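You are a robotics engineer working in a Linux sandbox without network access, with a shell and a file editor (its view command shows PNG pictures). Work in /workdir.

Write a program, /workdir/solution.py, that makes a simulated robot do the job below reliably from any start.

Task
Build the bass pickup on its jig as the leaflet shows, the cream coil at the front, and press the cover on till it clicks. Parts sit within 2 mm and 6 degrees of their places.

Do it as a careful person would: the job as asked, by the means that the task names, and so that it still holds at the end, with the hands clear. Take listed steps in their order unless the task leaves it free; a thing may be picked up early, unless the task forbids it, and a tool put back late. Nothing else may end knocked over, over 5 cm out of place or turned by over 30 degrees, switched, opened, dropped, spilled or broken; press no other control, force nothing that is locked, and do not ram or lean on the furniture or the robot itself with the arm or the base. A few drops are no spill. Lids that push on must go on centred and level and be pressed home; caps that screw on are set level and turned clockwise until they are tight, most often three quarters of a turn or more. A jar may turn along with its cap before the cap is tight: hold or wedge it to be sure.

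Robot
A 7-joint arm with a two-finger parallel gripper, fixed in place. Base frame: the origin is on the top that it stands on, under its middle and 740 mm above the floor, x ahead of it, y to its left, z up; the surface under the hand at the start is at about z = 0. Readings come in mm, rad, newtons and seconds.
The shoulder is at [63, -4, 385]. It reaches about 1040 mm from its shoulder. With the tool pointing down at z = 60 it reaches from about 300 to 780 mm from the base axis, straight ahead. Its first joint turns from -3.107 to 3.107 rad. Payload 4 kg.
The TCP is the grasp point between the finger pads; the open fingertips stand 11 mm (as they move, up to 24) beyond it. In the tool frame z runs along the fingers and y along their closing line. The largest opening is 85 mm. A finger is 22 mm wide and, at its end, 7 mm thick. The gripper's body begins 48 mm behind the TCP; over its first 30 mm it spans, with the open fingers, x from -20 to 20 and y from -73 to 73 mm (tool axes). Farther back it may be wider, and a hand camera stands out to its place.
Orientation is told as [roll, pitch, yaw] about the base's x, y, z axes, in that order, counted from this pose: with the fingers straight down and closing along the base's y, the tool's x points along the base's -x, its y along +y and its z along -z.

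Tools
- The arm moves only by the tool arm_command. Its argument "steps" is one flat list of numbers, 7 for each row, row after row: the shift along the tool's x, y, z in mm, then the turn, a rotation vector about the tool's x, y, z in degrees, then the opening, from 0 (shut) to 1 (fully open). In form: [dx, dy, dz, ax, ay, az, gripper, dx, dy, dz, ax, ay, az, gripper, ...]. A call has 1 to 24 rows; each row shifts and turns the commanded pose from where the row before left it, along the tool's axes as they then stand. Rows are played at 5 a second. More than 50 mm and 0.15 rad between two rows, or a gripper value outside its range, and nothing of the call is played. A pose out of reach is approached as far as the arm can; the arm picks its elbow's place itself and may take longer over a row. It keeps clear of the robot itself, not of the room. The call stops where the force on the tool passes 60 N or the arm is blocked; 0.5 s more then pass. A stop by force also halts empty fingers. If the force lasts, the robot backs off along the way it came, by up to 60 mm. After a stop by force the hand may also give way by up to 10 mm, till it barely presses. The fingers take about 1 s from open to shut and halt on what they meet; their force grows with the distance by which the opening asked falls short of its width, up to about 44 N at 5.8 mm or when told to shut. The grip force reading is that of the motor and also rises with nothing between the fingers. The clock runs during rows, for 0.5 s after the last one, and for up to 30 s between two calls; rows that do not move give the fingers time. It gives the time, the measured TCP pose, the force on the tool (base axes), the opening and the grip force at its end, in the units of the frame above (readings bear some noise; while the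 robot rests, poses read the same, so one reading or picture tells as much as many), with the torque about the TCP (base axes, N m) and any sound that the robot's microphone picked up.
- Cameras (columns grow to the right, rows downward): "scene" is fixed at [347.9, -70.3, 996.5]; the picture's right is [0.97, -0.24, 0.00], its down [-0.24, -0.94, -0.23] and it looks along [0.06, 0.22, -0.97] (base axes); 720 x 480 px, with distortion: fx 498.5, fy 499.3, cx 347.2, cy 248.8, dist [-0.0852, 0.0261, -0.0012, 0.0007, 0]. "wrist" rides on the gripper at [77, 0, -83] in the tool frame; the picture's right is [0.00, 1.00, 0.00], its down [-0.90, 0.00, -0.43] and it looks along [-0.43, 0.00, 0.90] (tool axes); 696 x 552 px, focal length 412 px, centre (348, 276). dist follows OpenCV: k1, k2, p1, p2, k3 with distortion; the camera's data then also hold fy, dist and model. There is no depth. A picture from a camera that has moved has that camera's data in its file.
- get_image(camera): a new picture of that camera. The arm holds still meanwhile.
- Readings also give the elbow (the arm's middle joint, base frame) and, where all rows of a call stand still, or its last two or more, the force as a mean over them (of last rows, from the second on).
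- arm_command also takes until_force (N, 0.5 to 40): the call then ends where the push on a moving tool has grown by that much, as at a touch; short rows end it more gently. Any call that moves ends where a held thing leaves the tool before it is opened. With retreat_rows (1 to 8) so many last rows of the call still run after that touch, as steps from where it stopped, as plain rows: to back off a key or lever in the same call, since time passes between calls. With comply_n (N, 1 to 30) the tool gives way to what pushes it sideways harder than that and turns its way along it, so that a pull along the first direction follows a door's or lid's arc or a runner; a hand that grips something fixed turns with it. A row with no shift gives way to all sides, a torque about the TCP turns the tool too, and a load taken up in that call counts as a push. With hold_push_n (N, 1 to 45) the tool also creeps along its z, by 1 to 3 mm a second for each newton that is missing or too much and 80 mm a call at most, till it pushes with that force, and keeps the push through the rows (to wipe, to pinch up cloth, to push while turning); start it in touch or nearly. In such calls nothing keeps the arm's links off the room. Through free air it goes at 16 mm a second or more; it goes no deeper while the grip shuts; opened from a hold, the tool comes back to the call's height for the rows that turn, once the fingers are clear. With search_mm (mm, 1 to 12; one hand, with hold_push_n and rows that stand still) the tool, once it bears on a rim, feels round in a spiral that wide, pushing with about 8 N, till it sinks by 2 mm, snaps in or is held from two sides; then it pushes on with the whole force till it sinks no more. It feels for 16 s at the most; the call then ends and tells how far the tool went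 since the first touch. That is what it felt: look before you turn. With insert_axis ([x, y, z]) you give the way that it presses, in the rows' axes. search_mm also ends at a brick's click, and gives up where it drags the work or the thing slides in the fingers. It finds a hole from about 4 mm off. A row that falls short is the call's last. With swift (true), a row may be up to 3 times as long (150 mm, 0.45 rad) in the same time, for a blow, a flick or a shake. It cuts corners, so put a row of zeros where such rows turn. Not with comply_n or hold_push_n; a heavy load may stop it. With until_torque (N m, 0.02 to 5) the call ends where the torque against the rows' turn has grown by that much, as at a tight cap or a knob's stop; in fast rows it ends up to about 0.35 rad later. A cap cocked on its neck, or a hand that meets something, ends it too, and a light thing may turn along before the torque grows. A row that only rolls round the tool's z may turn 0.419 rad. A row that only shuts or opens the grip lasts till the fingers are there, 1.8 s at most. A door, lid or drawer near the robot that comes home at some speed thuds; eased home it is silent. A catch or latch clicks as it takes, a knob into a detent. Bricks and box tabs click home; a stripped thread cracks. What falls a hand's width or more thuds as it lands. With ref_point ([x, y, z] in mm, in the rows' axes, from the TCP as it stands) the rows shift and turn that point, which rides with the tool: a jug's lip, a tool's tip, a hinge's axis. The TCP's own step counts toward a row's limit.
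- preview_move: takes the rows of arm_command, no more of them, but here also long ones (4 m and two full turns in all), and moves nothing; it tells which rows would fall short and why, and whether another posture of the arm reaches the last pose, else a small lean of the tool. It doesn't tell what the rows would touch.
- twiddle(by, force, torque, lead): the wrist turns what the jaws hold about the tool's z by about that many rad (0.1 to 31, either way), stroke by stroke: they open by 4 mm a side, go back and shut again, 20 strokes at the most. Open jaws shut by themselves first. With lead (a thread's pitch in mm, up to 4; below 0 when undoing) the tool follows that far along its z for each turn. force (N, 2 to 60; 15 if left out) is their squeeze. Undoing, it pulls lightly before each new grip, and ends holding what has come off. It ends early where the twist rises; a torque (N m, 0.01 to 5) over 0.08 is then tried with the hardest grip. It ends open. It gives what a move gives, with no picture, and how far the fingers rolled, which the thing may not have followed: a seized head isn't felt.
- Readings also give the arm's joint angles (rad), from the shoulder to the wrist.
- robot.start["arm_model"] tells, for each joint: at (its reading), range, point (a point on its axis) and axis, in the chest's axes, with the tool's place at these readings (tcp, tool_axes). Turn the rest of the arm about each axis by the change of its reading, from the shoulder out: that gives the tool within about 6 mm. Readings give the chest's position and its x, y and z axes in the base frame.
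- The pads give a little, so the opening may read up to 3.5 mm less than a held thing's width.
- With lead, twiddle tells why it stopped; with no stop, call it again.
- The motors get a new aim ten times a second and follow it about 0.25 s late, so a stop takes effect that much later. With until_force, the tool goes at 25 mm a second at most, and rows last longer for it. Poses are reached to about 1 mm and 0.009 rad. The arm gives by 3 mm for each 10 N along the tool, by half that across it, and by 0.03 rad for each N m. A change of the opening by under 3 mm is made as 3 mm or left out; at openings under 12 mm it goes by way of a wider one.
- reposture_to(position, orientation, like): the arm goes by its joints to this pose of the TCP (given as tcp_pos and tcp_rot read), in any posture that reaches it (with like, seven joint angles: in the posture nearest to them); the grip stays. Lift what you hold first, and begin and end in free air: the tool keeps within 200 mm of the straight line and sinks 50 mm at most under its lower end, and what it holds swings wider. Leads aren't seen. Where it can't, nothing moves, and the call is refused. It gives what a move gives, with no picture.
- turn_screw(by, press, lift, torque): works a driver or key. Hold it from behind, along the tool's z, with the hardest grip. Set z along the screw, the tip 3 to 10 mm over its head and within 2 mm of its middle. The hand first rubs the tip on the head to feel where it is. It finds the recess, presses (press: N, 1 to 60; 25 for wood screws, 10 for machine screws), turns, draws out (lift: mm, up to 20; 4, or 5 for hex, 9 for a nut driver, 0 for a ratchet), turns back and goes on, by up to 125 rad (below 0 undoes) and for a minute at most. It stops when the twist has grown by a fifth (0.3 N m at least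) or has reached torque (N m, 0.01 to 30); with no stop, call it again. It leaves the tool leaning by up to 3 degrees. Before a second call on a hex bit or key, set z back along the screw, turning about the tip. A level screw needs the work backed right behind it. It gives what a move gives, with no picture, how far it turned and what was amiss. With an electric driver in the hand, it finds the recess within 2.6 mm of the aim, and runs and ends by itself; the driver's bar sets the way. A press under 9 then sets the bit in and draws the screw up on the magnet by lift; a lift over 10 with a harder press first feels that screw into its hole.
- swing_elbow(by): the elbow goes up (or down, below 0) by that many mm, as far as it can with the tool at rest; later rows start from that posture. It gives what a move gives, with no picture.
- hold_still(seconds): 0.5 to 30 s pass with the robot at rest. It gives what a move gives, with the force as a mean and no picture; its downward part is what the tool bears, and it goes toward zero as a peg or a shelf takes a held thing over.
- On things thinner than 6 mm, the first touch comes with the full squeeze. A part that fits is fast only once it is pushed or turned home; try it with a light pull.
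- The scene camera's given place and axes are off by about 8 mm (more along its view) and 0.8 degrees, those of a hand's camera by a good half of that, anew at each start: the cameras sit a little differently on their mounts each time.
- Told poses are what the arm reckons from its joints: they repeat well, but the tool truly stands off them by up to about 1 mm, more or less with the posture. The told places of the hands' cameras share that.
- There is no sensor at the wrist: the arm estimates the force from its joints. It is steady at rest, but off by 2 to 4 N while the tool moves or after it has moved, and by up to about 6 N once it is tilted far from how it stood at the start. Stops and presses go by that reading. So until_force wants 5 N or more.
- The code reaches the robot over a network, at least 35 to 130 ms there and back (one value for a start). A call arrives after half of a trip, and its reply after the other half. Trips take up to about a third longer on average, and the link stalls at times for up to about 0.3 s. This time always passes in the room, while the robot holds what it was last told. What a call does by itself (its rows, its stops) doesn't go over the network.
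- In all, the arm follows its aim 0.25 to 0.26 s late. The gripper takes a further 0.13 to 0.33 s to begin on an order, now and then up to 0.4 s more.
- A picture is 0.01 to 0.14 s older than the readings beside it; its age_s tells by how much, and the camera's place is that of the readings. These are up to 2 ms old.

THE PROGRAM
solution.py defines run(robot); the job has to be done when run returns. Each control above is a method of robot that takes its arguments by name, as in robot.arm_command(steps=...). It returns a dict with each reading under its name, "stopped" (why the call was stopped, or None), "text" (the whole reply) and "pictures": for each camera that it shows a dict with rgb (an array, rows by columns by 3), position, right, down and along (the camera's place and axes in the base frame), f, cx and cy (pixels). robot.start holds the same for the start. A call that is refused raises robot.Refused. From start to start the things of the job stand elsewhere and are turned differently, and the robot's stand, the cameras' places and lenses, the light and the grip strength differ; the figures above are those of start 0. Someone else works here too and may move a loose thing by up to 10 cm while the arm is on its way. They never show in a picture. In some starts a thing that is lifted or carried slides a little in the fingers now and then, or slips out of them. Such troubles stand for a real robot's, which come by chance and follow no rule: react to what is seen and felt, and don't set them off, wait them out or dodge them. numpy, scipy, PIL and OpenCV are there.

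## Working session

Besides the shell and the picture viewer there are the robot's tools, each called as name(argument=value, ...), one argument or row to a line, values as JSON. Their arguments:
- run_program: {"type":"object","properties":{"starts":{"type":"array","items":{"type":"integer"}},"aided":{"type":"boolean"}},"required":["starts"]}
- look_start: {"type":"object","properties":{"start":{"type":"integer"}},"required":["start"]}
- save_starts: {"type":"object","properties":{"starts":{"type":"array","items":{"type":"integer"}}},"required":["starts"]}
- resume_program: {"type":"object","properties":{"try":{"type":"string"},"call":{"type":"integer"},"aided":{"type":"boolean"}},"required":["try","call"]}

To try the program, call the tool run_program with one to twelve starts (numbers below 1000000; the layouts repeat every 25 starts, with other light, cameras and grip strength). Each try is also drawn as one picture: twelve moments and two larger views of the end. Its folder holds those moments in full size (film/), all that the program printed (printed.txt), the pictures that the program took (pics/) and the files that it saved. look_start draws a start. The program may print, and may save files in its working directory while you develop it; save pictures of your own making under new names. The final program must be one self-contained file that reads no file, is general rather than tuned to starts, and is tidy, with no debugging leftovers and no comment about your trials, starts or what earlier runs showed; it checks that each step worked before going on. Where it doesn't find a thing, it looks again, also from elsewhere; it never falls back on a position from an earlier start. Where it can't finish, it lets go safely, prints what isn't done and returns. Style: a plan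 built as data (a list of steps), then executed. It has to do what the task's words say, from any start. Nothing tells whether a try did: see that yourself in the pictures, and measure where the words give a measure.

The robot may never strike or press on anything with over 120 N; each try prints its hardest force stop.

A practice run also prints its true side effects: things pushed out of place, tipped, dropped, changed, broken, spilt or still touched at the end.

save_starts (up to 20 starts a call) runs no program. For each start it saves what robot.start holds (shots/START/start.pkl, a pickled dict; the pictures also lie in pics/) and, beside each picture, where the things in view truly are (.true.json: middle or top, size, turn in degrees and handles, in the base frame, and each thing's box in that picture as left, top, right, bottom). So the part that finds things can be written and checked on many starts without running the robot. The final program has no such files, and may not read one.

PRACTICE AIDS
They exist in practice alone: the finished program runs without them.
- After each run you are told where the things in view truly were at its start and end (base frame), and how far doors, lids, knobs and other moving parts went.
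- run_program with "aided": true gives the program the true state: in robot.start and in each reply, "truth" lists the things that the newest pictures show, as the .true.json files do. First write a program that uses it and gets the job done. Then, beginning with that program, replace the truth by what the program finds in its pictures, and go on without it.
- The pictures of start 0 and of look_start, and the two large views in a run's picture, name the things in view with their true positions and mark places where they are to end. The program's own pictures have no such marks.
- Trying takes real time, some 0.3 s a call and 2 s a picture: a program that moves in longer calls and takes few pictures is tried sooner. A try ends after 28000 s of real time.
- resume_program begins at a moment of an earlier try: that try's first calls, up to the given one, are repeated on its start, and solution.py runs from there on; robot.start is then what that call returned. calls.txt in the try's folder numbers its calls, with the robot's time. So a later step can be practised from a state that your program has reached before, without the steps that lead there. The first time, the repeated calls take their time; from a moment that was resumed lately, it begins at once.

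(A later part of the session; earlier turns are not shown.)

```bash
cd /workdir && cat dev/job.py
```

```text
# ---------------------------------------------------------------- the job

Step = namedtuple("Step", "text part base seat entry let_go way")
Step.__doc__ = """One part to fit: its seat in the frame of the part it goes on, the height over the seat at which it
first meets that part, the height at which the fingers must let go, and the way it goes in."""

PLAN = [
    Step("base plate onto the jig's pins", "base plate", "jig", flat(0, 0, JIG_TOP), 9.5, 0, "lower"),
    Step("ceramic bar into the middle channel", "bar", "base plate", flat(0, 0, 3), 3, 0, "tuck_in"),
    Step("spacer into the front channel", "spacer", "base plate", flat(0, -20.9, 3), 3, 0, "tuck_in"),
    Step("spacer into the back channel", "spacer", "base plate", flat(0, 20.9, 3), 3, 0, "tuck_in"),
    Step("cream coil onto the front posts", "cream coil", "base plate", flat(0, -ROW, 13), 6, 0, "lower"),
    Step("black coil onto the back posts", "black coil", "base plate", flat(0, ROW, 13), 6, 3.4, "lower"),
    *(Step(f"pole piece into hole {k + 1} of the {coil}", "pole piece", coil, flat(x, 0, -10), 21, 10.5, "lower")
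      for coil in ("cream coil", "black coil") for k, x in enumerate(HOLES)),
    Step("cover on till it clicks", "cover", "base plate", flat(0, 0, 3), 21, 0, "snap_on"),
]

TRIES = 9
CARRY = 58.0
TOP, RIM_OPENING = 23.0, 42.0
REGISTERED = np.array([0.8, 0.8, 0.5, 0.001, 0.001, 0.002])
SETTLED = np.array([0.35, 0.35, 0.15, 0.001, 0.001, 0.005])
ON_SEAT = np.array([0.5, 0.35, 3.0, 0.006, 0.04, 0.006])
IN_HOLE = np.array([0.15, 0.15, 3.0, 0.002, 0.002, 0.002])
NUDGES = [(0, 0), (-0.7, 0), (0.7, 0), (0, 0.6), (0, -0.6), (-1.4, 0), (1.4, 0), (-0.8, 0.7), (-0.8, -0.7), (0.8, 0.7),
          (0.8, -0.7), (-2.2, 0), (2.2, 0)]

# A strip goes into its channel by one corner: that corner's offset toward the end wall, toward the side wall and
# upward, and how much of the sideways and of the lengthwise tilt is left.
TUCK = [(-2.0, -1.6, 5.5, 1, 1), (-2.0, -1.6, -0.3, 1, 1), (3.5, -1.6, -0.3, 1, 1), (3.5, -1.6, -0.8, 1, 0),
        (1.0, 3.5, -1.5, 1, 0), (0.5, 3.0, -2.0, 0, 0), (0, 0, -3.5, 0, 0)]


def facing(pose, frame):
    """Of a pose and its half turn, the one that points the way of the frame."""
    return pose if pose.rot[:, 0] @ frame.rot[:, 0] > 0 else pose @ flat(0, 0, 0, math.pi)


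def handiest(tools):
    """Of several tool poses, the one that leaves the last joint farthest from its ends."""
    return min(tools, key=lambda tool: abs(polar(tool)[5] + math.pi))


class Builder:
    def __init__(self, robot):
        self.robot = robot
        self.arm = Arm(robot)
        self.bench = Bench()
        self.held = self.taken = self.grasp = None
        self.unchecked = False
        self.doubted_spots, self.empty_spots = [], []
        self.lucky_nudges = {}
        self.surveys = 0

    # ---- getting about

    def travel(self, goal, first=(), then=()):
        arm = self.arm
        hanging = tip_reach(min(first, default=arm.width)) if self.held is None else 42.0
        height = OVER_ALL if self.bench.leaflet is None else CARRY + hanging
        rows = self.bench.route(arm.aim, goal, arm.joints[6], max(arm.opening, arm.width), height)
        if rows is None:
            raise Setback("no free way for the arm")
        arm.glide([*first, *rows, *then])
        arm.raise_elbow()

    def view_of(self, target, distance, twist=-180, lean=0):
        """A list with a picture of the target, or an empty one if the camera cannot get there."""
        tool = self.bench.viewpoint(target, distance, rad(twist), rad(lean))
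        try:
            if tool is not None:
                self.travel(tool)
                return [self.arm.look()]
        except Setback as setback:
            trace('view_of', setback)  #dbg
            pass
        return []

    # ---- looking round

    def find_jig(self):
        """Finds the jig from high up: where the scene camera suggests it, and failing that all round the arm."""
        scene = View(self.robot.get_image(camera="scene")["pictures"]["scene"])
        guesses = [pose.pos for _, pose in Chart([scene], flat(200, 0), 700, 850, 2.5).search(JIG, keep=2, apart=60)]
        guesses += [from_polar(rad(bearing), 500, 0, 0, 0, 0).pos for bearing in range(-120, 121, 30)]
        for guess in guesses:
            views = self.view_of(guess, 410)
            for score, jig in Chart(views, flat(*guess[:2]), 260, 260, 1.5).search(JIG, yaws=60):
                if score > 0.6:
                    return jig, views
        raise Setback("the jig is not in sight")

    def learn_bench(self):
        """Finds the jig, its front and the leaflet, calibrates the wrist camera on the jig, and lists the parts."""
        bench = self.bench
        jig, views = self.find_jig()
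        jig = fit(JIG, jig, views)[0]
        if print_on(views[0], jig, 1) > print_on(views[0], jig, -1):
            jig = jig @ flat(0, 0, 0, math.pi)
        views += self.view_of(jig((0, 150, 0)), 410)
        ground = jig(np.mgrid[-250:300:10, -150:170:10, 0:1].reshape(3, -1).T)
        bench.hue = np.median(tint_of(sample(views[0].image, views[0].project(ground[views[0].shows(ground)])[None]))[0], 0)[:2]
        feet = Chart(views, flat(*jig((30, 215, 0))[:2], 0, jig.yaw), 200, 70, 1.5).search(LEAFLET_FOOT, yaws=120)
        if not feet:
            raise Setback("the leaflet is not in sight")
        bench.jig, bench.leaflet, bench.leaflet_half = jig, facing(feet[0][1], jig), np.inf
        for twist, lean in ((-270, 0), (-225, 22), (-180, 0), (-135, -15), (-90, 0)):
            views += self.view_of(jig((0, 0, 20)), 190, twist, lean)
        wide = self.survey_views()
        jig, self.arm.mount, score = calibrate(jig, self.arm.mount, [view for view in views + wide if view.shows(jig.pos[None])[0]])
        trace('jig', pp(jig), score, 'mount', pp(CAMERA.inv() @ self.arm.mount), 'leaflet', pp(jig.inv() @ bench.leaflet), print_on(views[0], jig, 1), print_on(views[0], jig, -1))  #dbg
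        if score < 0.5:
            raise Setback("the pictures of the jig do not agree")
        for view in wide:
            view.camera = view.tool @ self.arm.mount
        bench.jig = flat(*jig.pos, jig.yaw)
        bench.built = [Thing(Kind("jig", JIG, WOOD), jig)]
        bench.centre_leaflet(views + wide)
        trace('leaflet', pp(jig.inv() @ bench.leaflet))  #dbg
        self.take_stock(wide)

    def survey_views(self, shift=0.0):
        rows = (-165, -15, 135)
        return [view for k, u in enumerate((-220, -70, 80, 230)) for v in rows[::1 if k % 2 else -1]
                for view in self.view_of(self.bench.jig((u + shift, v + shift / 2, 0)), 290)]

    def take_stock(self, views, centre=None, radius=np.inf):
        """Lists the loose things anew: all of them, or those within a radius of a centre."""
        bench = self.bench
        frame = flat(*(bench.jig((0, -30, 0)) if centre is None else centre)[:2], 0, bench.jig.yaw)

        def wanted(pos):
            return np.linalg.norm((pos - frame.pos)[:2]) < radius and bench.on_station(pos * (1, 1, 0), 3)[0] \
                and bench.jig.inv()(pos)[0] > STATION_LEFT - 40 and not is_among(pos, self.empty_spots)

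        bench.loose = [thing for thing in bench.loose if not wanted(thing.pose.pos)]
        chart = Chart(views, frame, min(400, radius + 60), min(270, radius + 60), 1.5)
        bench.loose += find_things(chart, bench.hue, bench.things, wanted)
        for t in bench.loose: trace('   stock', t.kind.name, '%.2f' % t.score, pp(t.pose))  #dbg

    def look_round(self, centre):
        views = [view for s, t in ((1, 1), (1, -1), (-1, -1), (-1, 1)) for view in self.view_of(centre + (60 * s, 60 * t, 0), 260)]
        self.take_stock(views, centre, 150)

    def nearest(self, part):
        """The loose part of this name that lies nearest to the jig, looked for anew if none is known."""
        bench = self.bench
        for again in (False, True):
            if again:
                self.surveys += 1
                self.take_stock(self.survey_views(45.0 * (self.surveys % 3 - 1) or 20.0))
            parts = [thing for thing in bench.loose if thing.kind.part == part]
            if parts:
                return min(parts, key=lambda thing: (len(thing.failed_grasps), np.linalg.norm(thing.pose.pos - bench.jig.pos)))
        raise Setback(f"no {part} is in sight")

    # ---- handling

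    def fetch(self, part):
        """Ends with a part of this name in the fingers, held so that it can be fitted."""
        for _ in range(4):
            if self.held is None:
                self.pick(self.nearest(part))
            elif self.held.kind.part != part or not self.grasp.direct:
                put = self.set_aside()
                self.pick(put if put.kind.part == part else self.nearest(part))
            if self.grasp.direct:
                return
        raise Setback(f"no firm hold on the {part}")

    def pick(self, thing, depth=0):
        """Takes a loose thing up, first setting aside the parts that are in the way."""
        looked = False
        for _ in range(6):
            grasp, blockers = choose_grasp(self.bench, thing)
            blockers = burdens(self.bench, thing) or blockers
            if blockers and depth < 2:
                trace('blocked by', blockers[0].kind.name)  #dbg
                self.pick(blockers[0], depth + 1)
                self.set_aside()
                looked = False
            elif grasp is None:
                thing.failed_grasps.clear()
                raise Setback(f"no way to grasp the {thing.kind.name}", thing.pose.pos)
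            elif looked:
                return self.take(thing, grasp)
            else:
                self.travel(backed_off(grasp.tool, 55))
                self.confirm(thing)
                looked = True
        raise Setback(f"the way to the {thing.kind.name} does not come free")

    def confirm(self, thing):
        """Checks from close by that the thing is still there; one that a second round of pictures shows is believed."""
        seen = find_again(thing, self.arm.look(), self.bench.hue, self.bench.besides(thing))
        if seen is not None:
            thing.pose = facing(seen.pose, thing.pose)
        elif not is_among(thing.pose.pos, self.doubted_spots):
            self.doubted_spots.append(thing.pose.pos)
            raise Setback(f"the {thing.kind.name} is not where it was", thing.pose.pos)

    def take(self, thing, grasp):
        arm = self.arm
        trace('take', thing.kind.name, 'tool', pp(grasp.tool @ Pose(rot=DOWN)), 'held', pp(grasp.held), grasp.width, grasp.opening, grasp.direct)  #dbg
        self.travel(backed_off(grasp.tool, 55), [grasp.opening], [backed_off(grasp.tool, 30)])
        arm.feel(line(arm.aim, Pose(grasp.tool.pos, arm.aim.rot), 4.0), 9)
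        if np.linalg.norm(arm.pose.pos - grasp.tool.pos) < 2.5:
            arm.move([0.0, 0.0])
            trace('  shut', pp(arm.pose.inv() @ grasp.tool), arm.width, arm.reply['grasp_force'])  #dbg
            if max(0.5, grasp.width - 3.5) < arm.width < grasp.width + 2:
                self.bench.loose.remove(thing)
                slip = (arm.pose.inv() @ grasp.tool).pos * (1, 0, 1)
                self.held, self.taken, self.grasp = Thing(grasp.kind, grasp.held.shifted(slip)), thing, grasp
                return arm.move(through([arm.aim, *lifted(arm.aim)], 10.0))
            if is_among(thing.pose.pos, self.doubted_spots) and arm.width < 0.5:
                self.empty_spots.append(thing.pose.pos)
        trace('  miss', pp(arm.pose.inv() @ grasp.tool), arm.width)  #dbg
        thing.failed_grasps.append(grasp.tool)
        arm.move([grasp.opening, *line(arm.aim, backed_off(arm.aim, 55), 15.0)])
        raise Setback(f"the fingers missed the {thing.kind.name}", thing.pose.pos if len(thing.failed_grasps) % 2 == 0 else None)

    def measure_held(self):
        """Corrects where the held thing sits in the fingers, and gives the picture."""
        view = self.arm.look()
        pose, score = find_in_hand(self.held, view, self.arm.width)
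        trace('  held', pp(self.held.pose.inv() @ pose), '%.2f' % score)  #dbg
        if self.arm.width < self.grasp.width - 3.5:
            raise Setback(f"the {self.held.kind.name} has left the fingers")
        if score > 0.3:
            self.held.pose = pose
        return view

    def let_go(self, spare):
        arm = self.arm
        thing = Thing(self.held.kind, arm.pose @ self.held.pose)
        self.held = None
        rest = arm.relaxed()
        arm.move([rest, rest, max(12.5, self.grasp.width + spare), *line(rest, rest.raised(12), 4.0),
                  *line(rest.raised(12), backed_off(rest.raised(12), 40), 20.0), FULL_OPENING])
        return thing

    def set_aside(self):
        """Puts the held thing down, level, on a free part of the table; failing that, back where it came from."""
        arm, held = self.arm, self.held
        self.measure_held()
        place, tool = free_place(self.bench, held.kind, held.pose, self.grasp.width, arm.pose.pos * (1, 1, 0))
        trace('aside', place and pp(place))  #dbg
        tool = tool or self.grasp.tool
        self.travel(tool.raised(12))
        arm.feel(line(arm.aim, arm.aim.raised(-15), 1.5), 5)
        trace('  down', arm.pose.pos - tool.pos, arm.force)  #dbg
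        thing = self.let_go(10)
        if place is None:
            self.taken.failed_grasps.append(tool)
            self.bench.loose.append(self.taken)
            raise Setback("no free place on the table")
        thing.pose = flat(*thing.pose.pos[:2], place.pos[2], thing.pose.yaw)
        self.bench.loose.append(thing)
        return thing

    def recover(self, place):
        """Gets the hand free after a setback, and looks round where something is amiss or has slipped out."""
        arm = self.arm
        if self.held is not None:
            arm.play([0.0, 0.0])
            if arm.width < max(0.5, self.grasp.width - 3.5):
                trace('LOST', self.held.kind.name, arm.pose.pos)  #dbg
                self.held, place = None, arm.pose.pos
        start = arm.relaxed()
        clear = start.raised(max(0.0, 110.0 - start.pos[2]))
        arm.move([*line(arm.aim, start), *line(start, clear, 15.0), FULL_OPENING if self.held is None else 0.0])
        if place is not None and self.held is None:
            self.look_round(place * (1, 1, 0))

    # ---- fitting

    def base_of(self, step):
        return next(thing for thing in self.bench.built if thing.kind.name == step.base)

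    def seat_of(self, step, view=None, in_view=()):
        """Where the part of this step belongs: as reckoned, or as one picture shows it."""
        bench, base = self.bench, self.base_of(step)
        if view is None:
            return base.pose @ step.seat
        jig = bench.built[0]
        seen = fit(JIG, jig.pose, [view], REGISTERED, [*bench.besides(jig), *in_view])[0]
        pose, score = fit(base.shape, seen @ jig.pose.inv() @ base.pose, [view], SETTLED,
                          [*bench.besides(base), *in_view], (4, 2.5, 1.5))
        trace('  base', (seen.pos - jig.pose.pos), pp(base.pose.inv() @ pose), '%.2f' % score)  #dbg
        return pose @ step.seat

    def tool_for(self, seat):
        """The tool pose that puts the held part on its seat, the best way round."""
        ways = 12 if self.held.shape is POLE else 2
        tools = [seat @ flat(0, 0, 0, 2 * math.pi * k / ways) @ self.held.pose.inv() for k in range(ways)]
        return min(tools, key=lambda tool: (not self.bench.allows(tool, self.grasp.width), abs(polar(tool)[5] + math.pi)))

    def aim_at(self, step):
        """Hovers over the seat and measures, in one picture, the held part and its seat; gives the seat and the tool."""
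        self.arm.clicked = False
        hover = self.tool_for(self.seat_of(step)).raised(step.entry + 8)
        self.unchecked = True
        self.travel(hover)
        view = self.measure_held()
        seat = self.seat_of(step, view, [Thing(self.held.kind, view.tool @ self.held.pose)])
        checkpoint(self, step)  #dbg
        return seat, self.tool_for(seat)

    def enter(self, step, tool, slack, force):
        """Lowers the held part with a light force; where it meets an edge, lifts it and tries a little to the side."""
        arm = self.arm
        height = step.entry + 3.0
        lucky = self.lucky_nudges.get(step.part, (0, 0))
        for nudge in [lucky] + [nudge for nudge in NUDGES if nudge != lucky]:
            shifted = tool.shifted(flat(0, 0, 0, tool.yaw)((*nudge, 0)))
            arm.glide(line(arm.aim, shifted.raised(height)))
            bottom = arm.aim.raised((step.let_go or -3.5) - height)
            entered = arm.aim.raised(max(-6.0, bottom.pos[2] - arm.aim.pos[2] + 1.5))
            arm.feel(line(arm.aim, entered, 1.5) + line(entered, bottom, 3.0), force)
            height = arm.pose.pos[2] - tool.pos[2]
            trace('  peck', nudge, arm.pose.pos - tool.pos, arm.force)  #dbg
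            if arm.width < self.grasp.width - 3.5:
                break
            if height < step.let_go + slack:
                self.lucky_nudges[step.part] = nudge
                return
            height += 2.5
        raise Setback(f"the {step.part} does not go in")

    def lower(self, step, seat, tool):
        self.enter(step, tool, 1.6, 11 if self.held.shape is PLATE else 7)
        return self.let_go(4.5)

    def tuck_in(self, step, seat, tool):
        """Dips one corner of the held strip into its channel, slides it to the walls and levels it there."""
        half = self.held.shape.boxes[0, 1]
        end = math.copysign(1, seat.inv()(tool.pos)[0])
        side = math.copysign(1, step.seat.pos[1])
        corner = Pose((end * half[0], side * half[1], 0))
        roll = math.atan(1.6 / (2 * half[1] - 0.5)) if half[1] > 3 else rad(16)
        poses = [seat @ corner @ Pose((end * x, side * y, z), turn([-side * roll * rolled, end * rad(2.5) * pitched, 0]))
                 @ corner.inv() @ seat.inv() @ tool for x, y, z, rolled, pitched in TUCK]
        self.arm.glide(line(self.arm.aim, poses[0].raised(3)) + poses[:1])
        self.arm.move(through(poses, 2.0) + poses[-1:])
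        trace('  tucked', self.arm.pose.pos - tool.pos, self.arm.force)  #dbg
        if self.arm.pose.pos[2] - tool.pos[2] > 2.2:
            raise Setback(f"the {step.part} does not go in")
        return self.let_go(4.5)

    def snap_on(self, step, seat, tool):
        """Pushes the cover down till it clicks; if it slides in the grip first, the fingertips press on its rim."""
        arm = self.arm
        self.enter(step, tool, 2.2, 7)
        for _ in range(9):
            if not arm.clicked and arm.pose.pos[2] > tool.pos[2] - 1.5:
                arm.move([arm.aim.raised(-2)] * 2)
                trace('  push', arm.pose.pos - tool.pos, arm.force)  #dbg
        thing = self.let_go(4.5)
        if not arm.clicked:
            self.press(seat, RIM_OPENING, 42)
        return thing

    def press(self, seat, opening, force):
        """Presses with the fingertips on the top of a pole piece or of the cover, till it clicks or the force is there."""
        arm = self.arm
        tool = handiest([seat @ flat(0, 0, TOP + tip_reach(opening), yaw) @ Pose(rot=DOWN) for yaw in (0, math.pi)])
        self.travel(tool.raised(16), [opening])
        arm.feel(line(arm.aim, tool.raised(-3), 1.5), 7)
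        while not arm.clicked and arm.force[2] < force and arm.aim.pos[2] > tool.pos[2] - force / 2:
            arm.move([arm.aim.raised(-2.5)] * 2)
            trace('  press', arm.pose.pos - tool.pos, arm.force)  #dbg
        arm.move([*line(arm.aim, tool.raised(40), 10.0), FULL_OPENING])

    def look_at_work(self, across):
        """A slanting picture of the work from beside the jig or from its end."""
        tools = [self.bench.jig @ flat(0, 0, 95, rad(yaw + 90 * across)) @ Pose(rot=DOWN) @ Pose((40, 0, 0)) for yaw in (0, 180)]
        self.travel(handiest(tools))
        return self.arm.look()

    def is_seated(self, step, view, leeway=2.0):
        """Whether the picture shows the part of this step down on its seat."""
        kind = KINDS[step.part]
        seat = self.seat_of(step, view, [Thing(kind, self.seat_of(step))])
        upright = kind.shape is POLE
        guesses = [seat @ Pose((0, 0, rise), turn([0, pitch * rise / 40, 0])) for rise in (0, 1.5, 3, 6)
                   for pitch in ((0, 1, -1) if 0 < rise < 6 and not upright else (0,))]
        pose, score = best_fit(kind.shape, guesses, [view], IN_HOLE if upright else ON_SEAT, self.bench.built, (4, 2.5, 1.5), doubt=0.01)
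        foot = corners_of(kind.shape.boxes[:1])[0, ::2]
        off = seat.inv()(pose(foot)) - foot
        trace('  seated', pp(seat.inv() @ pose), '%.2f' % score, np.abs(off).max(0))  #dbg
        return score > 0.25 and (off < (1.8, 1.5, 1.5)).all() and (off > (-1.8, -1.5, -2.5)).all() \
            and tint_fits(Thing(kind, pose), [view], self.bench.hue, self.bench.built, leeway)

    def inspect(self, step):
        """Tells whether the part sits, by its click or by a picture from either of two sides; gives the pictures too."""
        views, seated = [], self.arm.clicked and step.way == "snap_on"
        for across in (True, False):
            if not seated:
                views.append(self.look_at_work(across))
                seated = step.way != "snap_on" and self.is_seated(step, views[-1])
        self.unchecked = False
        return seated, views

    def fell_into_place(self, step):
        """Whether a part that was over the work, and now is neither held nor lying about, has found its seat."""
        needed = sum(later.part == step.part for later in PLAN[PLAN.index(step):])
        if not self.unchecked or self.held or sum(thing.kind.part == step.part for thing in self.bench.loose) >= needed:
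            return False
        self.unchecked = False
        if step.way == "snap_on":
            return self.arm.clicked
        return all(self.is_seated(step, self.look_at_work(across), 1.2) for across in (True, False))

    def do_step(self, step):
        bench = self.bench
        if not self.fell_into_place(step):
            self.fetch(step.part)
            thing = getattr(self, step.way)(step, *self.aim_at(step))
            seated, views = self.inspect(step)
            if not seated and thing.shape is POLE:
                self.press(self.seat_of(step), 0.0, 8)
                seated, views = self.inspect(step)
            if not seated:
                guesses = along(thing.pose) + along(self.seat_of(step))
                thing.pose, thing.score = best_fit(thing.shape, guesses, views, ANYHOW, bench.things)
                trace('  astray', pp(self.seat_of(step).inv() @ thing.pose), '%.2f' % thing.score)  #dbg
                if thing.score < 0.45:
                    raise Setback(f"the {step.part} is not on its seat", bench.jig.pos)
                bench.loose.append(thing)
                raise Setback(f"the {step.part} does not sit right")
        bench.built.append(Thing(KINDS[step.part], self.seat_of(step)))

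    def persist(self, action, *args):
        """Tries an action till it works; tells whether it did."""
        for _ in range(TRIES):
            try:
                action(*args)
                return True
            except (Setback, self.robot.Refused) as setback:
                trace('SETBACK', setback)  #dbg
                try:
                    self.recover(getattr(setback, "place", None))
                except (Setback, self.robot.Refused) as again:
                    trace('SETBACK in recovery', again)  #dbg
                    pass
        return False

    def withdraw(self):
        """Leaves nothing in the fingers and lifts the hand clear."""
        if self.held is not None:
            self.set_aside()
        self.arm.move(line(self.arm.aim, self.arm.aim.raised(max(0.0, 200.0 - self.arm.aim.pos[2]))))


def is_among(pos, spots):
    return any(np.linalg.norm(pos - spot) < 4 for spot in spots)


def print_on(view, jig, side):
    """How much print shows on the strip of the jig's board on one side of its block."""
    points = jig(np.mgrid[30:42:1.0, -48:48:0.7, 11.4:12].reshape(3, 12, -1).T[..., [1, 0, 2]] * (1, side, 1))
    return np.abs(np.diff(tint_of(sample(view.image, view.project(points)))[..., 2], axis=0)).mean()


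def run(robot):
    robot = Spy(robot)  #dbg
    builder = Builder(robot)
    steps = list(PLAN)
    if builder.persist(builder.learn_bench):
        while steps and builder.persist(builder.do_step, steps[0]):
            trace('DONE', steps[0].text, builder.arm.reply['time'], 'call', robot.n)  #dbg
            steps.pop(0)
    builder.persist(builder.withdraw)
    print("Not done: " + "; ".join(step.text for step in steps) if steps else "The pickup is built.")
run_ = run  #dbg
def run(robot):  #dbg
    try: run_(robot)  #dbg
    except Exception:  #dbg
        import traceback; trace(traceback.format_exc()); print('CRASH')  #dbg
    pickle.dump(LOG, open('log.pkl', 'wb'))  #dbg
```

```bash
cd /workdir && cat dev/core.py dev/kin.py dev/vis0.py dev/shapes.py
```

```text
import copy
import functools
import itertools
import math
from collections import namedtuple

import cv2
import numpy as np
from scipy import fft, ndimage
from scipy.spatial.transform import Rotation

rad = math.radians
UP = np.array([0.0, 0.0, 1.0])
DOWN = np.diag([-1.0, 1.0, -1.0])
SIDES = (1, -1)
QUARTERS = [(s, t) for s in SIDES for t in SIDES]


def turn(vector):
    return Rotation.from_rotvec(vector).as_matrix()


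def turn_z(angle):
    return turn([0.0, 0.0, angle])


def rotvec(matrix):
    return Rotation.from_matrix(matrix).as_rotvec()


def unit(vector):
    return vector / np.maximum(np.linalg.norm(vector, axis=-1, keepdims=True), 1e-9)


def wrap(angle, period=2 * math.pi):
    return (angle + period / 2) % period - period / 2


class Pose:
    """A rigid frame: `a @ b` chains frames, `a(points)` maps points out of the frame."""

    def __init__(self, pos=(0, 0, 0), rot=None):
        self.pos = np.array(pos, float)
        self.rot = np.eye(3) if rot is None else np.array(rot, float)

    def __matmul__(self, other):
        return Pose(self(other.pos), self.rot @ other.rot)

    def __call__(self, points):
        return np.asarray(points, float) @ self.rot.T + self.pos

    def inv(self):
        return Pose(-self.rot.T @ self.pos, self.rot.T)

    def shifted(self, shift):
        return Pose(self.pos + shift, self.rot)

    def raised(self, height):
        return self.shifted(UP * height)

    def nudged(self, step):
        return Pose(self.pos + step[:3], turn(step[3:]) @ self.rot)

    @property
    def yaw(self):
        return math.atan2(self.rot[1, 0], self.rot[0, 0])

    @property
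    def tilt(self):
        return math.acos(min(1.0, abs(self.rot[2, 2])))


def flat(x, y, z=0.0, yaw=0.0):
    return Pose((x, y, z), turn_z(yaw))

import pickle, time  #dbg
LOG = []  #dbg
def trace(*a):  #dbg
    with open('trace.txt', 'a') as f: print(*a, file=f)  #dbg
def pp(p): return '(%.2f %.2f %.2f | %.2f %.2f %.2f)' % (*p.pos, *np.degrees(Rotation.from_matrix(p.rot).as_euler('xyz')))  #dbg
np.set_printoptions(precision=2, suppress=True, linewidth=200)  #dbg
class Spy:  #dbg
    def __init__(self, robot): self.robot, self.n, self.start, self.Refused = robot, 0, robot.start, robot.Refused  #dbg
    def __getattr__(self, name):  #dbg
        def call(**k):  #dbg
            r = getattr(self.robot, name)(**k); self.n += 1  #dbg
            extra = [l for l in r['text'].split('\n') if l.split(':')[0] not in r or l.startswith('sound')] if name != 'get_image' else []  #dbg
            if r.get('heard'): trace('   heard', self.n, r['heard'])  #dbg
            if extra or (r['stopped'] and 'as much as was asked' not in r['stopped']): trace('   !', self.n, r.get('time'), r['stopped'], [l for l in extra if l != r['stopped']], {a: b for a, b in r.items() if 'search' in a or 'sound' in a})  #dbg
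            return r  #dbg
        return call  #dbg
def checkpoint(b, step, tool=None):  #dbg
    P = lambda p: None if p is None else (p.pos, p.rot)  #dbg
    T = lambda ts: [(t.kind.name, P(t.pose)) for t in ts if t]  #dbg
    g = getattr(b, 'grasp', None)  #dbg
    pickle.dump(dict(jig=P(b.bench.jig), leaflet=P(b.bench.leaflet), hue=b.bench.hue, mount=P(b.arm.mount), aim=P(b.arm.aim), opening=b.arm.opening, loose=T(b.bench.loose), built=T(b.bench.built), held=T([b.held]), grasp=g and (P(g.tool), P(g.held), g.kind.name, *g[3:]), step=PLAN.index(step), tool=P(tool)), open('state_%d.pkl' % b.robot.n, 'wb'))  #dbg
    trace('  ckpt', b.robot.n)  #dbg


# ---------------------------------------------------------------- the arm's build

AXIS = np.array([60.0, 0.0])
SHOULDER_HEIGHT, UPPER_ARM, FOREARM, HAND = 385.0, 420.8, 314.4, 309.5
WRIST_SPAN = (256.0, 727.0)
FULL_OPENING = 85.0
CAMERA = Pose((77.0, 0.0, -83.0), np.array([[0, 1, 0], [-0.9024, 0, -0.4309], [-0.4309, 0, 0.9024]]).T)


def block(hx, hy, top, foot=0.0, x=0.0, y=0.0):
    """A box as its low and high corner."""
    return (x - hx, y - hy, foot), (x + hx, y + hy, top)


def corners_of(boxes):
    return np.array([[(x, y, z) for x in box[:, 0] for y in box[:, 1] for z in box[:, 2]] for box in np.array(boxes)])


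def skin_of(boxes, pitch):
    """Points on the faces of boxes, at most a pitch apart."""
    points = []
    for low, high in np.array(boxes, float):
        grid = np.stack(np.meshgrid(*(np.linspace(a, b, math.ceil(abs(b - a) / pitch) + 1) for a, b in zip(low, high))), -1)
        points.append(grid[((grid == low) | (grid == high)).any(-1)])
    return np.vstack(points)


def inside(boxes, points, margin=0.0):
    return ((points > boxes[:, :1] - margin) & (points < boxes[:, 1:] + margin)).all(2).any(0)


def tip_reach(width):
    """How far the fingertips stand beyond the TCP at this opening."""
    return 24.0 - 57.2 + math.sqrt(57.2 ** 2 - (width / 2 - 6) ** 2)


def finger_boxes(width):
    half, tip = width / 2, tip_reach(width)
    return np.array([box for side in (1, -1) for box in (
        block(11, 3.5, tip, tip - 38, y=side * (half + 3.5)),
        block(7.5, 3.5, tip - 3, tip - 45, y=side * (half + 10.5)),
        block(20, 10, tip - 38, tip - 56, y=side * (half + 11)),
        block(20, 25, tip - 50, -75, y=side * (half + 26)))])


@functools.lru_cache(None)
def finger_skin(width, opening):
    """Points round the space that the ends of the fingers sweep as they shut from an opening to a width."""
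    half, sweep, tip = width / 2, (opening - width) / 4, tip_reach(width)
    return skin_of([box for side in SIDES for box in (
        block(11, 3.5 + sweep, tip, tip - 38, y=side * (half + 3.5 + sweep)),
        block(7.5, 3, tip - 4, tip - 38, y=side * (opening / 2 + 10)))], 3.0)


@functools.lru_cache(None)
def hand_skin(opening):
    """Points round the hand behind its fingers: linkage, body, wrist and camera."""
    return skin_of([block(20, 38 + 0.41 * opening, -25, -78), block(32, 40, -52, -78), block(42, 45, -78, -HAND),
                    block(20, 20, -66, -115, x=80), block(45, 48, -140, -185, x=40)], 16.0)


STAND_BOXES = np.array([block(101, 169, 104, 73, x=21, y=48), block(28, 28, 700, 104, x=-15, y=165),
                        block(48, 48, 400, 0, x=60)])


def azimuth(pos):
    return math.atan2(pos[1] - AXIS[1], pos[0] - AXIS[0])


def polar(pose):
    """A tool pose as azimuth, radius, height, lean (two numbers) and twist about the first joint."""
    bearing = azimuth(pose.pos)
    local = turn_z(-bearing) @ pose.rot @ DOWN
    lean = unit(np.cross(UP, local[:, 2])) * math.acos(min(1.0, local[2, 2]))
    twist = Pose(rot=turn(-lean) @ local).yaw % (2 * math.pi) - 2 * math.pi
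    return np.array([bearing, np.linalg.norm(pose.pos[:2] - AXIS), pose.pos[2], lean[0], lean[1], twist])


def from_polar(bearing, radius, z, lean_x, lean_y, twist):
    return Pose((AXIS[0] + radius * math.cos(bearing), AXIS[1] + radius * math.sin(bearing), z),
                turn_z(bearing) @ turn([lean_x, lean_y, 0]) @ turn_z(twist) @ DOWN)


def posture(pose):
    """The joint angles, elbow up, for a tool pose; None where it is out of reach or near a joint's end."""
    wrist = pose((0, 0, -HAND))
    out, up = np.linalg.norm(wrist[:2] - AXIS), wrist[2] - SHOULDER_HEIGHT
    span = math.hypot(out, up)
    if not WRIST_SPAN[0] < span < WRIST_SPAN[1] or out < 150:
        return None
    elbow = math.acos((span ** 2 - UPPER_ARM ** 2 - FOREARM ** 2) / (2 * UPPER_ARM * FOREARM))
    shoulder = math.atan2(out, up) - math.acos((UPPER_ARM ** 2 + span ** 2 - FOREARM ** 2) / (2 * UPPER_ARM * span))
    hand = turn([0, -shoulder - elbow, 0]) @ turn_z(-azimuth(wrist)) @ pose.rot
    swivel = wrap(math.atan2(hand[1, 2], hand[0, 2]), math.pi)
    hand = turn_z(-swivel) @ hand
    bend = math.atan2(hand[0, 2], hand[2, 2])
    roll = wrap(math.pi - math.atan2(hand[1, 0], hand[1, 1]))
    return np.array([azimuth(wrist), shoulder, 0.0, elbow, -swivel, bend, roll]) if abs(bend) < 1.95 else None


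# ---------------------------------------------------------------- outlines

def stroke(a, b, facing=UP, pitch=2.5, least=1):
    """Edge samples along a straight line; each row is point, tangent and the side it is seen from."""
    a, b = np.array(a, float), np.array(b, float)
    n = max(least, int(np.linalg.norm(b - a) / pitch) - 1)
    s = (np.arange(n)[:, None] + 1) / (n + 1)
    return np.hstack([a + (b - a) * s, np.tile(np.r_[unit(b - a), facing], (n, 1))])


def ring(x, y, z, radius, start=0.0, sweep=2 * math.pi, side=0, pitch=2.0):
    """Edge samples along a level arc, seen from above (side 0), from outside (side 1) or from in between."""
    n = max(10, int(abs(sweep) * radius / pitch))
    t = start + sweep * (np.arange(n) + 0.5) / n
    out = np.stack([np.cos(t), np.sin(t), 0 * t], 1)
    return np.hstack([[x, y, z] + radius * out, np.cross(UP, out), unit(side * out + (1 - side) * UP)])


def rectangle(hx, hy, z, side=0, x=0.0, y=0.0, pitch=2.5, least=1):
    corners = [(x + hx, y - hy, z), (x + hx, y + hy, z), (x - hx, y + hy, z), (x - hx, y - hy, z)]
    outward = [(1, 0, 0), (0, 1, 0), (-1, 0, 0), (0, -1, 0)]
    return np.vstack([stroke(corners[k], corners[(k + 1) % 4], np.multiply(outward[k], side) if side else UP, pitch, least)
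                      for k in range(4)])


def oval(half, radius, z, side=0):
    return np.vstack([edge for s in (1, -1) for edge in (
        ring(s * half, 0, z, radius, -s * math.pi / 2, math.pi, side),
        stroke((-half, s * radius, z), (half, s * radius, z), (0, s * side, 0) if side else UP))])


class Shape:
    """Edges to look for, upright rods (x, y, radius, foot, top) and solid boxes (low and high corner)."""

    def __init__(self, edges, boxes=(), rods=()):
        self.edges = np.vstack(edges)
        self.boxes = np.array(boxes, float).reshape(-1, 2, 3)
        self.rods = rods

    def seen_from(self, eye, every=False):
        """Points and tangents of the edges that face an eye given in the shape's own frame."""
        rows = [self.edges]
        for x, y, radius, foot, top in self.rods:
            toward = eye[:2] - (x, y)
            span = math.acos(min(1.0, radius / np.linalg.norm(toward)))
            for s in (span, -span):
                angle = math.atan2(toward[1], toward[0]) + s
                px, py = x + radius * math.cos(angle), y + radius * math.sin(angle)
                rows.append(stroke((px, py, foot), (px, py, top), np.r_[unit(toward), 0], 1.5))
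        rows = np.vstack(rows)
        faces = np.sum(unit(eye - rows[:, :3]) * rows[:, 6:], 1) > 0.15
        return (rows[:, :3], rows[:, 3:6], faces) if every else (rows[faces, :3], rows[faces, 3:6])


def hidden_by(boxes, points, eye):
    """Which points lie behind one of the boxes, all given in one frame."""
    ray = eye - points
    ray = np.where(np.abs(ray) < 1e-6, 1e-6, ray)
    t = (boxes[:, :, None, :] - points) / ray
    near, far = t.min(1).max(2), t.max(1).min(2)
    return ((near < far) & (far > 0.004) & (near < 1)).any(0)


def sample(image, uv):
    return cv2.remap(image, np.asarray(uv, np.float32), None, cv2.INTER_LINEAR)


def camera_of(picture):
    return Pose(picture["position"], Rotation.from_matrix(
        np.array([picture["right"], picture["down"], picture["along"]]).T).as_matrix())


class View:
    """A picture with its camera; one from the wrist is placed by the tool's pose and the camera's mount on it."""

    def __init__(self, picture, tool=None, mount=None, width=None):
        self.tool = tool
        self.camera = camera_of(picture) if tool is None else tool @ mount
        self.focal = np.array([picture["f"], picture.get("fy", picture["f"])])
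        self.centre = np.array([picture["cx"], picture["cy"]]) - 0.5
        self.dist = picture.get("dist")
        self.rgb = picture["rgb"]
        self.image = cv2.GaussianBlur(self.rgb.astype(np.float32), (0, 0), 0.8)
        self.noise = max(0.25, float(np.median(np.linalg.norm(self.image[::3, 2:] - self.image[::3, :-2], axis=2))) / 2)
        self.clear = np.zeros(self.rgb.shape[:2], np.uint8)
        self.clear[4:-4, 4:-4] = 1
        if tool is not None:
            stand = np.minimum(STAND_BOXES, (np.inf, np.inf, 230.0))
            own = np.zeros_like(self.clear)
            for corners in self.project(np.vstack([tool(corners_of(finger_boxes(width))), corners_of(stand)])):
                cv2.fillConvexPoly(own, cv2.convexHull(np.round(corners).astype(np.int32)), 1)
            self.clear[cv2.dilate(own, np.ones((7, 7), np.uint8)) > 0] = 0

    def unmasked(self):
        view = copy.copy(self)
        view.clear = np.pad(np.ones_like(self.clear[4:-4, 4:-4]), 4)
        return view

    def project(self, points):
        local = (points - self.camera.pos) @ self.camera.rot
        xy = local[..., :2] / np.maximum(local[..., 2:], 5.0)
        if self.dist is not None:
            k1, k2, p1, p2, k3 = self.dist
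            x, y = np.clip(xy[..., 0], -1.3, 1.3), np.clip(xy[..., 1], -1.3, 1.3)
            r2 = x * x + y * y
            gain = 1 + r2 * (k1 + r2 * (k2 + r2 * k3))
            xy = np.stack([x * gain + 2 * p1 * x * y + p2 * (r2 + 2 * x * x),
                           y * gain + p1 * (r2 + 2 * y * y) + 2 * p2 * x * y], -1)
        return xy * self.focal + self.centre

    def rays(self, uv):
        xy = (np.asarray(uv, float) - self.centre) / self.focal
        return unit(np.concatenate([xy, np.ones_like(xy[..., :1])], -1) @ self.camera.rot.T)

    def on_plane(self, uv, z):
        ray = self.rays(uv)
        return self.camera.pos + ray * (z - self.camera.pos[2]) / np.minimum(ray[..., 2:], -1e-3)

    def shows(self, points):
        u, v = np.round(self.project(points)).astype(int).T
        rows, columns = self.clear.shape
        return self.clear[np.clip(v, 0, rows - 1), np.clip(u, 0, columns - 1)] > 0

    def edges_near(self, points, tangents, reach):
        """For each point: the image normal, how far along it the best edge lies, and that edge's clarity (0 to 1)."""
        uv = self.project(points)
        along = unit(self.project(points + 0.2 * tangents) - uv)
        normal = along[:, ::-1] * (1, -1)
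        offsets = np.arange(-math.ceil(reach) - 1.5, math.ceil(reach) + 1.6, 0.5)
        profile = sum(sample(self.image, (uv + s * along)[:, None] + offsets[:, None] * normal[:, None])
                      for s in (-1.8, 0.0, 1.8)) / 3
        slope = np.linalg.norm(profile[:, 3:] - profile[:, :-3], axis=2) / 1.5 / self.noise
        offsets = (offsets[3:] + offsets[:-3]) / 2
        before, here, after = slope[:, :-2], slope[:, 1:-1], slope[:, 2:]
        clarity = np.where((here >= before) & (here > after), here ** 2 / (here ** 2 + 9), 0)
        best = np.argmax(clarity * here ** 0.3 * np.exp(-0.5 * (offsets[1:-1] / reach) ** 2), 1)
        k = np.arange(len(uv))
        bend = np.minimum(before[k, best] - 2 * here[k, best] + after[k, best], -1e-6)
        shift = offsets[1:-1][best] + np.clip(0.25 * (before[k, best] - after[k, best]) / bend, -0.3, 0.3)
        return normal, shift, clarity[k, best]


# ---------------------------------------------------------------- the things, in mm, each about the middle of its foot

HOLES = (-28.5, -9.5, 9.5, 28.5)
ROW = 11.65
JIG_TOP = 25.6


def slab(hx, hy, top, *more_edges):
    return Shape([rectangle(hx, hy, top, least=8), rectangle(hx, hy, 0.0, 1, least=8), *more_edges], [block(hx, hy, top)])


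JIG = Shape([rectangle(79.8, 47.8, 11.4), rectangle(62.7, 18.7, JIG_TOP), rectangle(62.7, 18.7, 11.4, 1)]
            + [ring(56 * s, 0, 35.0, 1.17) for s in SIDES],
            [block(79.8, 47.8, 11.4), block(62.7, 18.7, JIG_TOP)] + [block(1.8, 1.8, 34.5, x=56 * s) for s in SIDES],
            [(56 * s, 0, 2.52, JIG_TOP, 32.5) for s in SIDES])

PLATE = Shape([rectangle(47.5, 27.3, 2.7), rectangle(47.5, 27.3, 0.0, 1), rectangle(44.0, 25.0, 5.9),
               rectangle(41.08, 5.38, 5.9), rectangle(41.08, 5.38, 2.95, -1)]
              + [rectangle(41.08, 3.0, 5.9, y=20.9 * s) for s in SIDES]
              + [ring(56 * s, 0, 2.95, 2.72) for s in SIDES]
              + [stroke((63 * s, -8, 2.95), (63 * s, 8, 2.95), pitch=1.5) for s in SIDES]
              + [stroke((48 * s, 8.04 * t, 2.95), (63 * s, 8.04 * t, 2.95), pitch=1.5) for s, t in QUARTERS]
              + [ring(x, ROW * s, 5.9, 4.97) for x in HOLES for s in SIDES],
              [block(47.5, 27.3, 2.7), block(63, 8, 2.7), block(43.8, 24.8, 2.9)]
              + [block(43.8, 6.2, 5.7, y=ROW * s) for s in SIDES]
              + [block(1.3, 1.3, 19, x=39.5 * s, y=ROW * t) for s, t in QUARTERS],
              [(39.5 * s, ROW * t, 1.29, 6.0, 16.0) for s, t in QUARTERS])

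COIL = Shape([oval(32.55, 11.3, 11.0)] + [ring(x, 0, 11.0, 4.8) for x in HOLES]
             + [ring(39.5 * s, 0, 11.0, 1.53) for s in SIDES],
             [block(35, 11.2, 10.9), block(40, 8.3, 10.9), block(43.2, 3.7, 10.9)])

COVER = Shape([rectangle(46.7, 27.3, 23.0), rectangle(42.5, 21.9, 23.0), rectangle(46.7, 27.3, 0.0, 1)],
              [block(46.6, 2.6, 22.9, y=24.6 * s) for s in SIDES] + [block(2.0, 27.2, 22.9, x=44.6 * s) for s in SIDES])

POLE = Shape([ring(0, 0, 23.0, 3.9, pitch=1.0), ring(0, 0, 22.15, 4.75, side=0.5), ring(0, 0, 0.85, 4.75, side=1, pitch=1.2)],
             [block(4.3, 1.8, 22.1), block(1.8, 4.3, 22.1), block(3.3, 3.3, 22.1), block(2.7, 2.7, 22.9)],
             [(0, 0, 4.75, 0.8, 22.2)])
LYING_POLE = Shape([rectangle(11.5, 4.75, 4.75, pitch=1.5)], [block(11.4, 4.6, 9.4)])

BAR = slab(40.5, 4.95, 10.0)
SPACER = slab(40.4, 2.42, 10.0)
FLAT_SPACER = slab(40.4, 4.95, 4.9)
SLOTTED_BLOCK = slab(52, 46, 12.0, rectangle(41, 5.5, 12.0))
POLE_BLOCK = slab(64, 34, 16.0)
PLATE_BLOCK = slab(50, 18, 16.0)
TRAY = slab(62.5, 52.5, 22.0)
LEAFLET_FOOT = Shape([stroke((-190, 0, 1), (190, 0, 1))])
```

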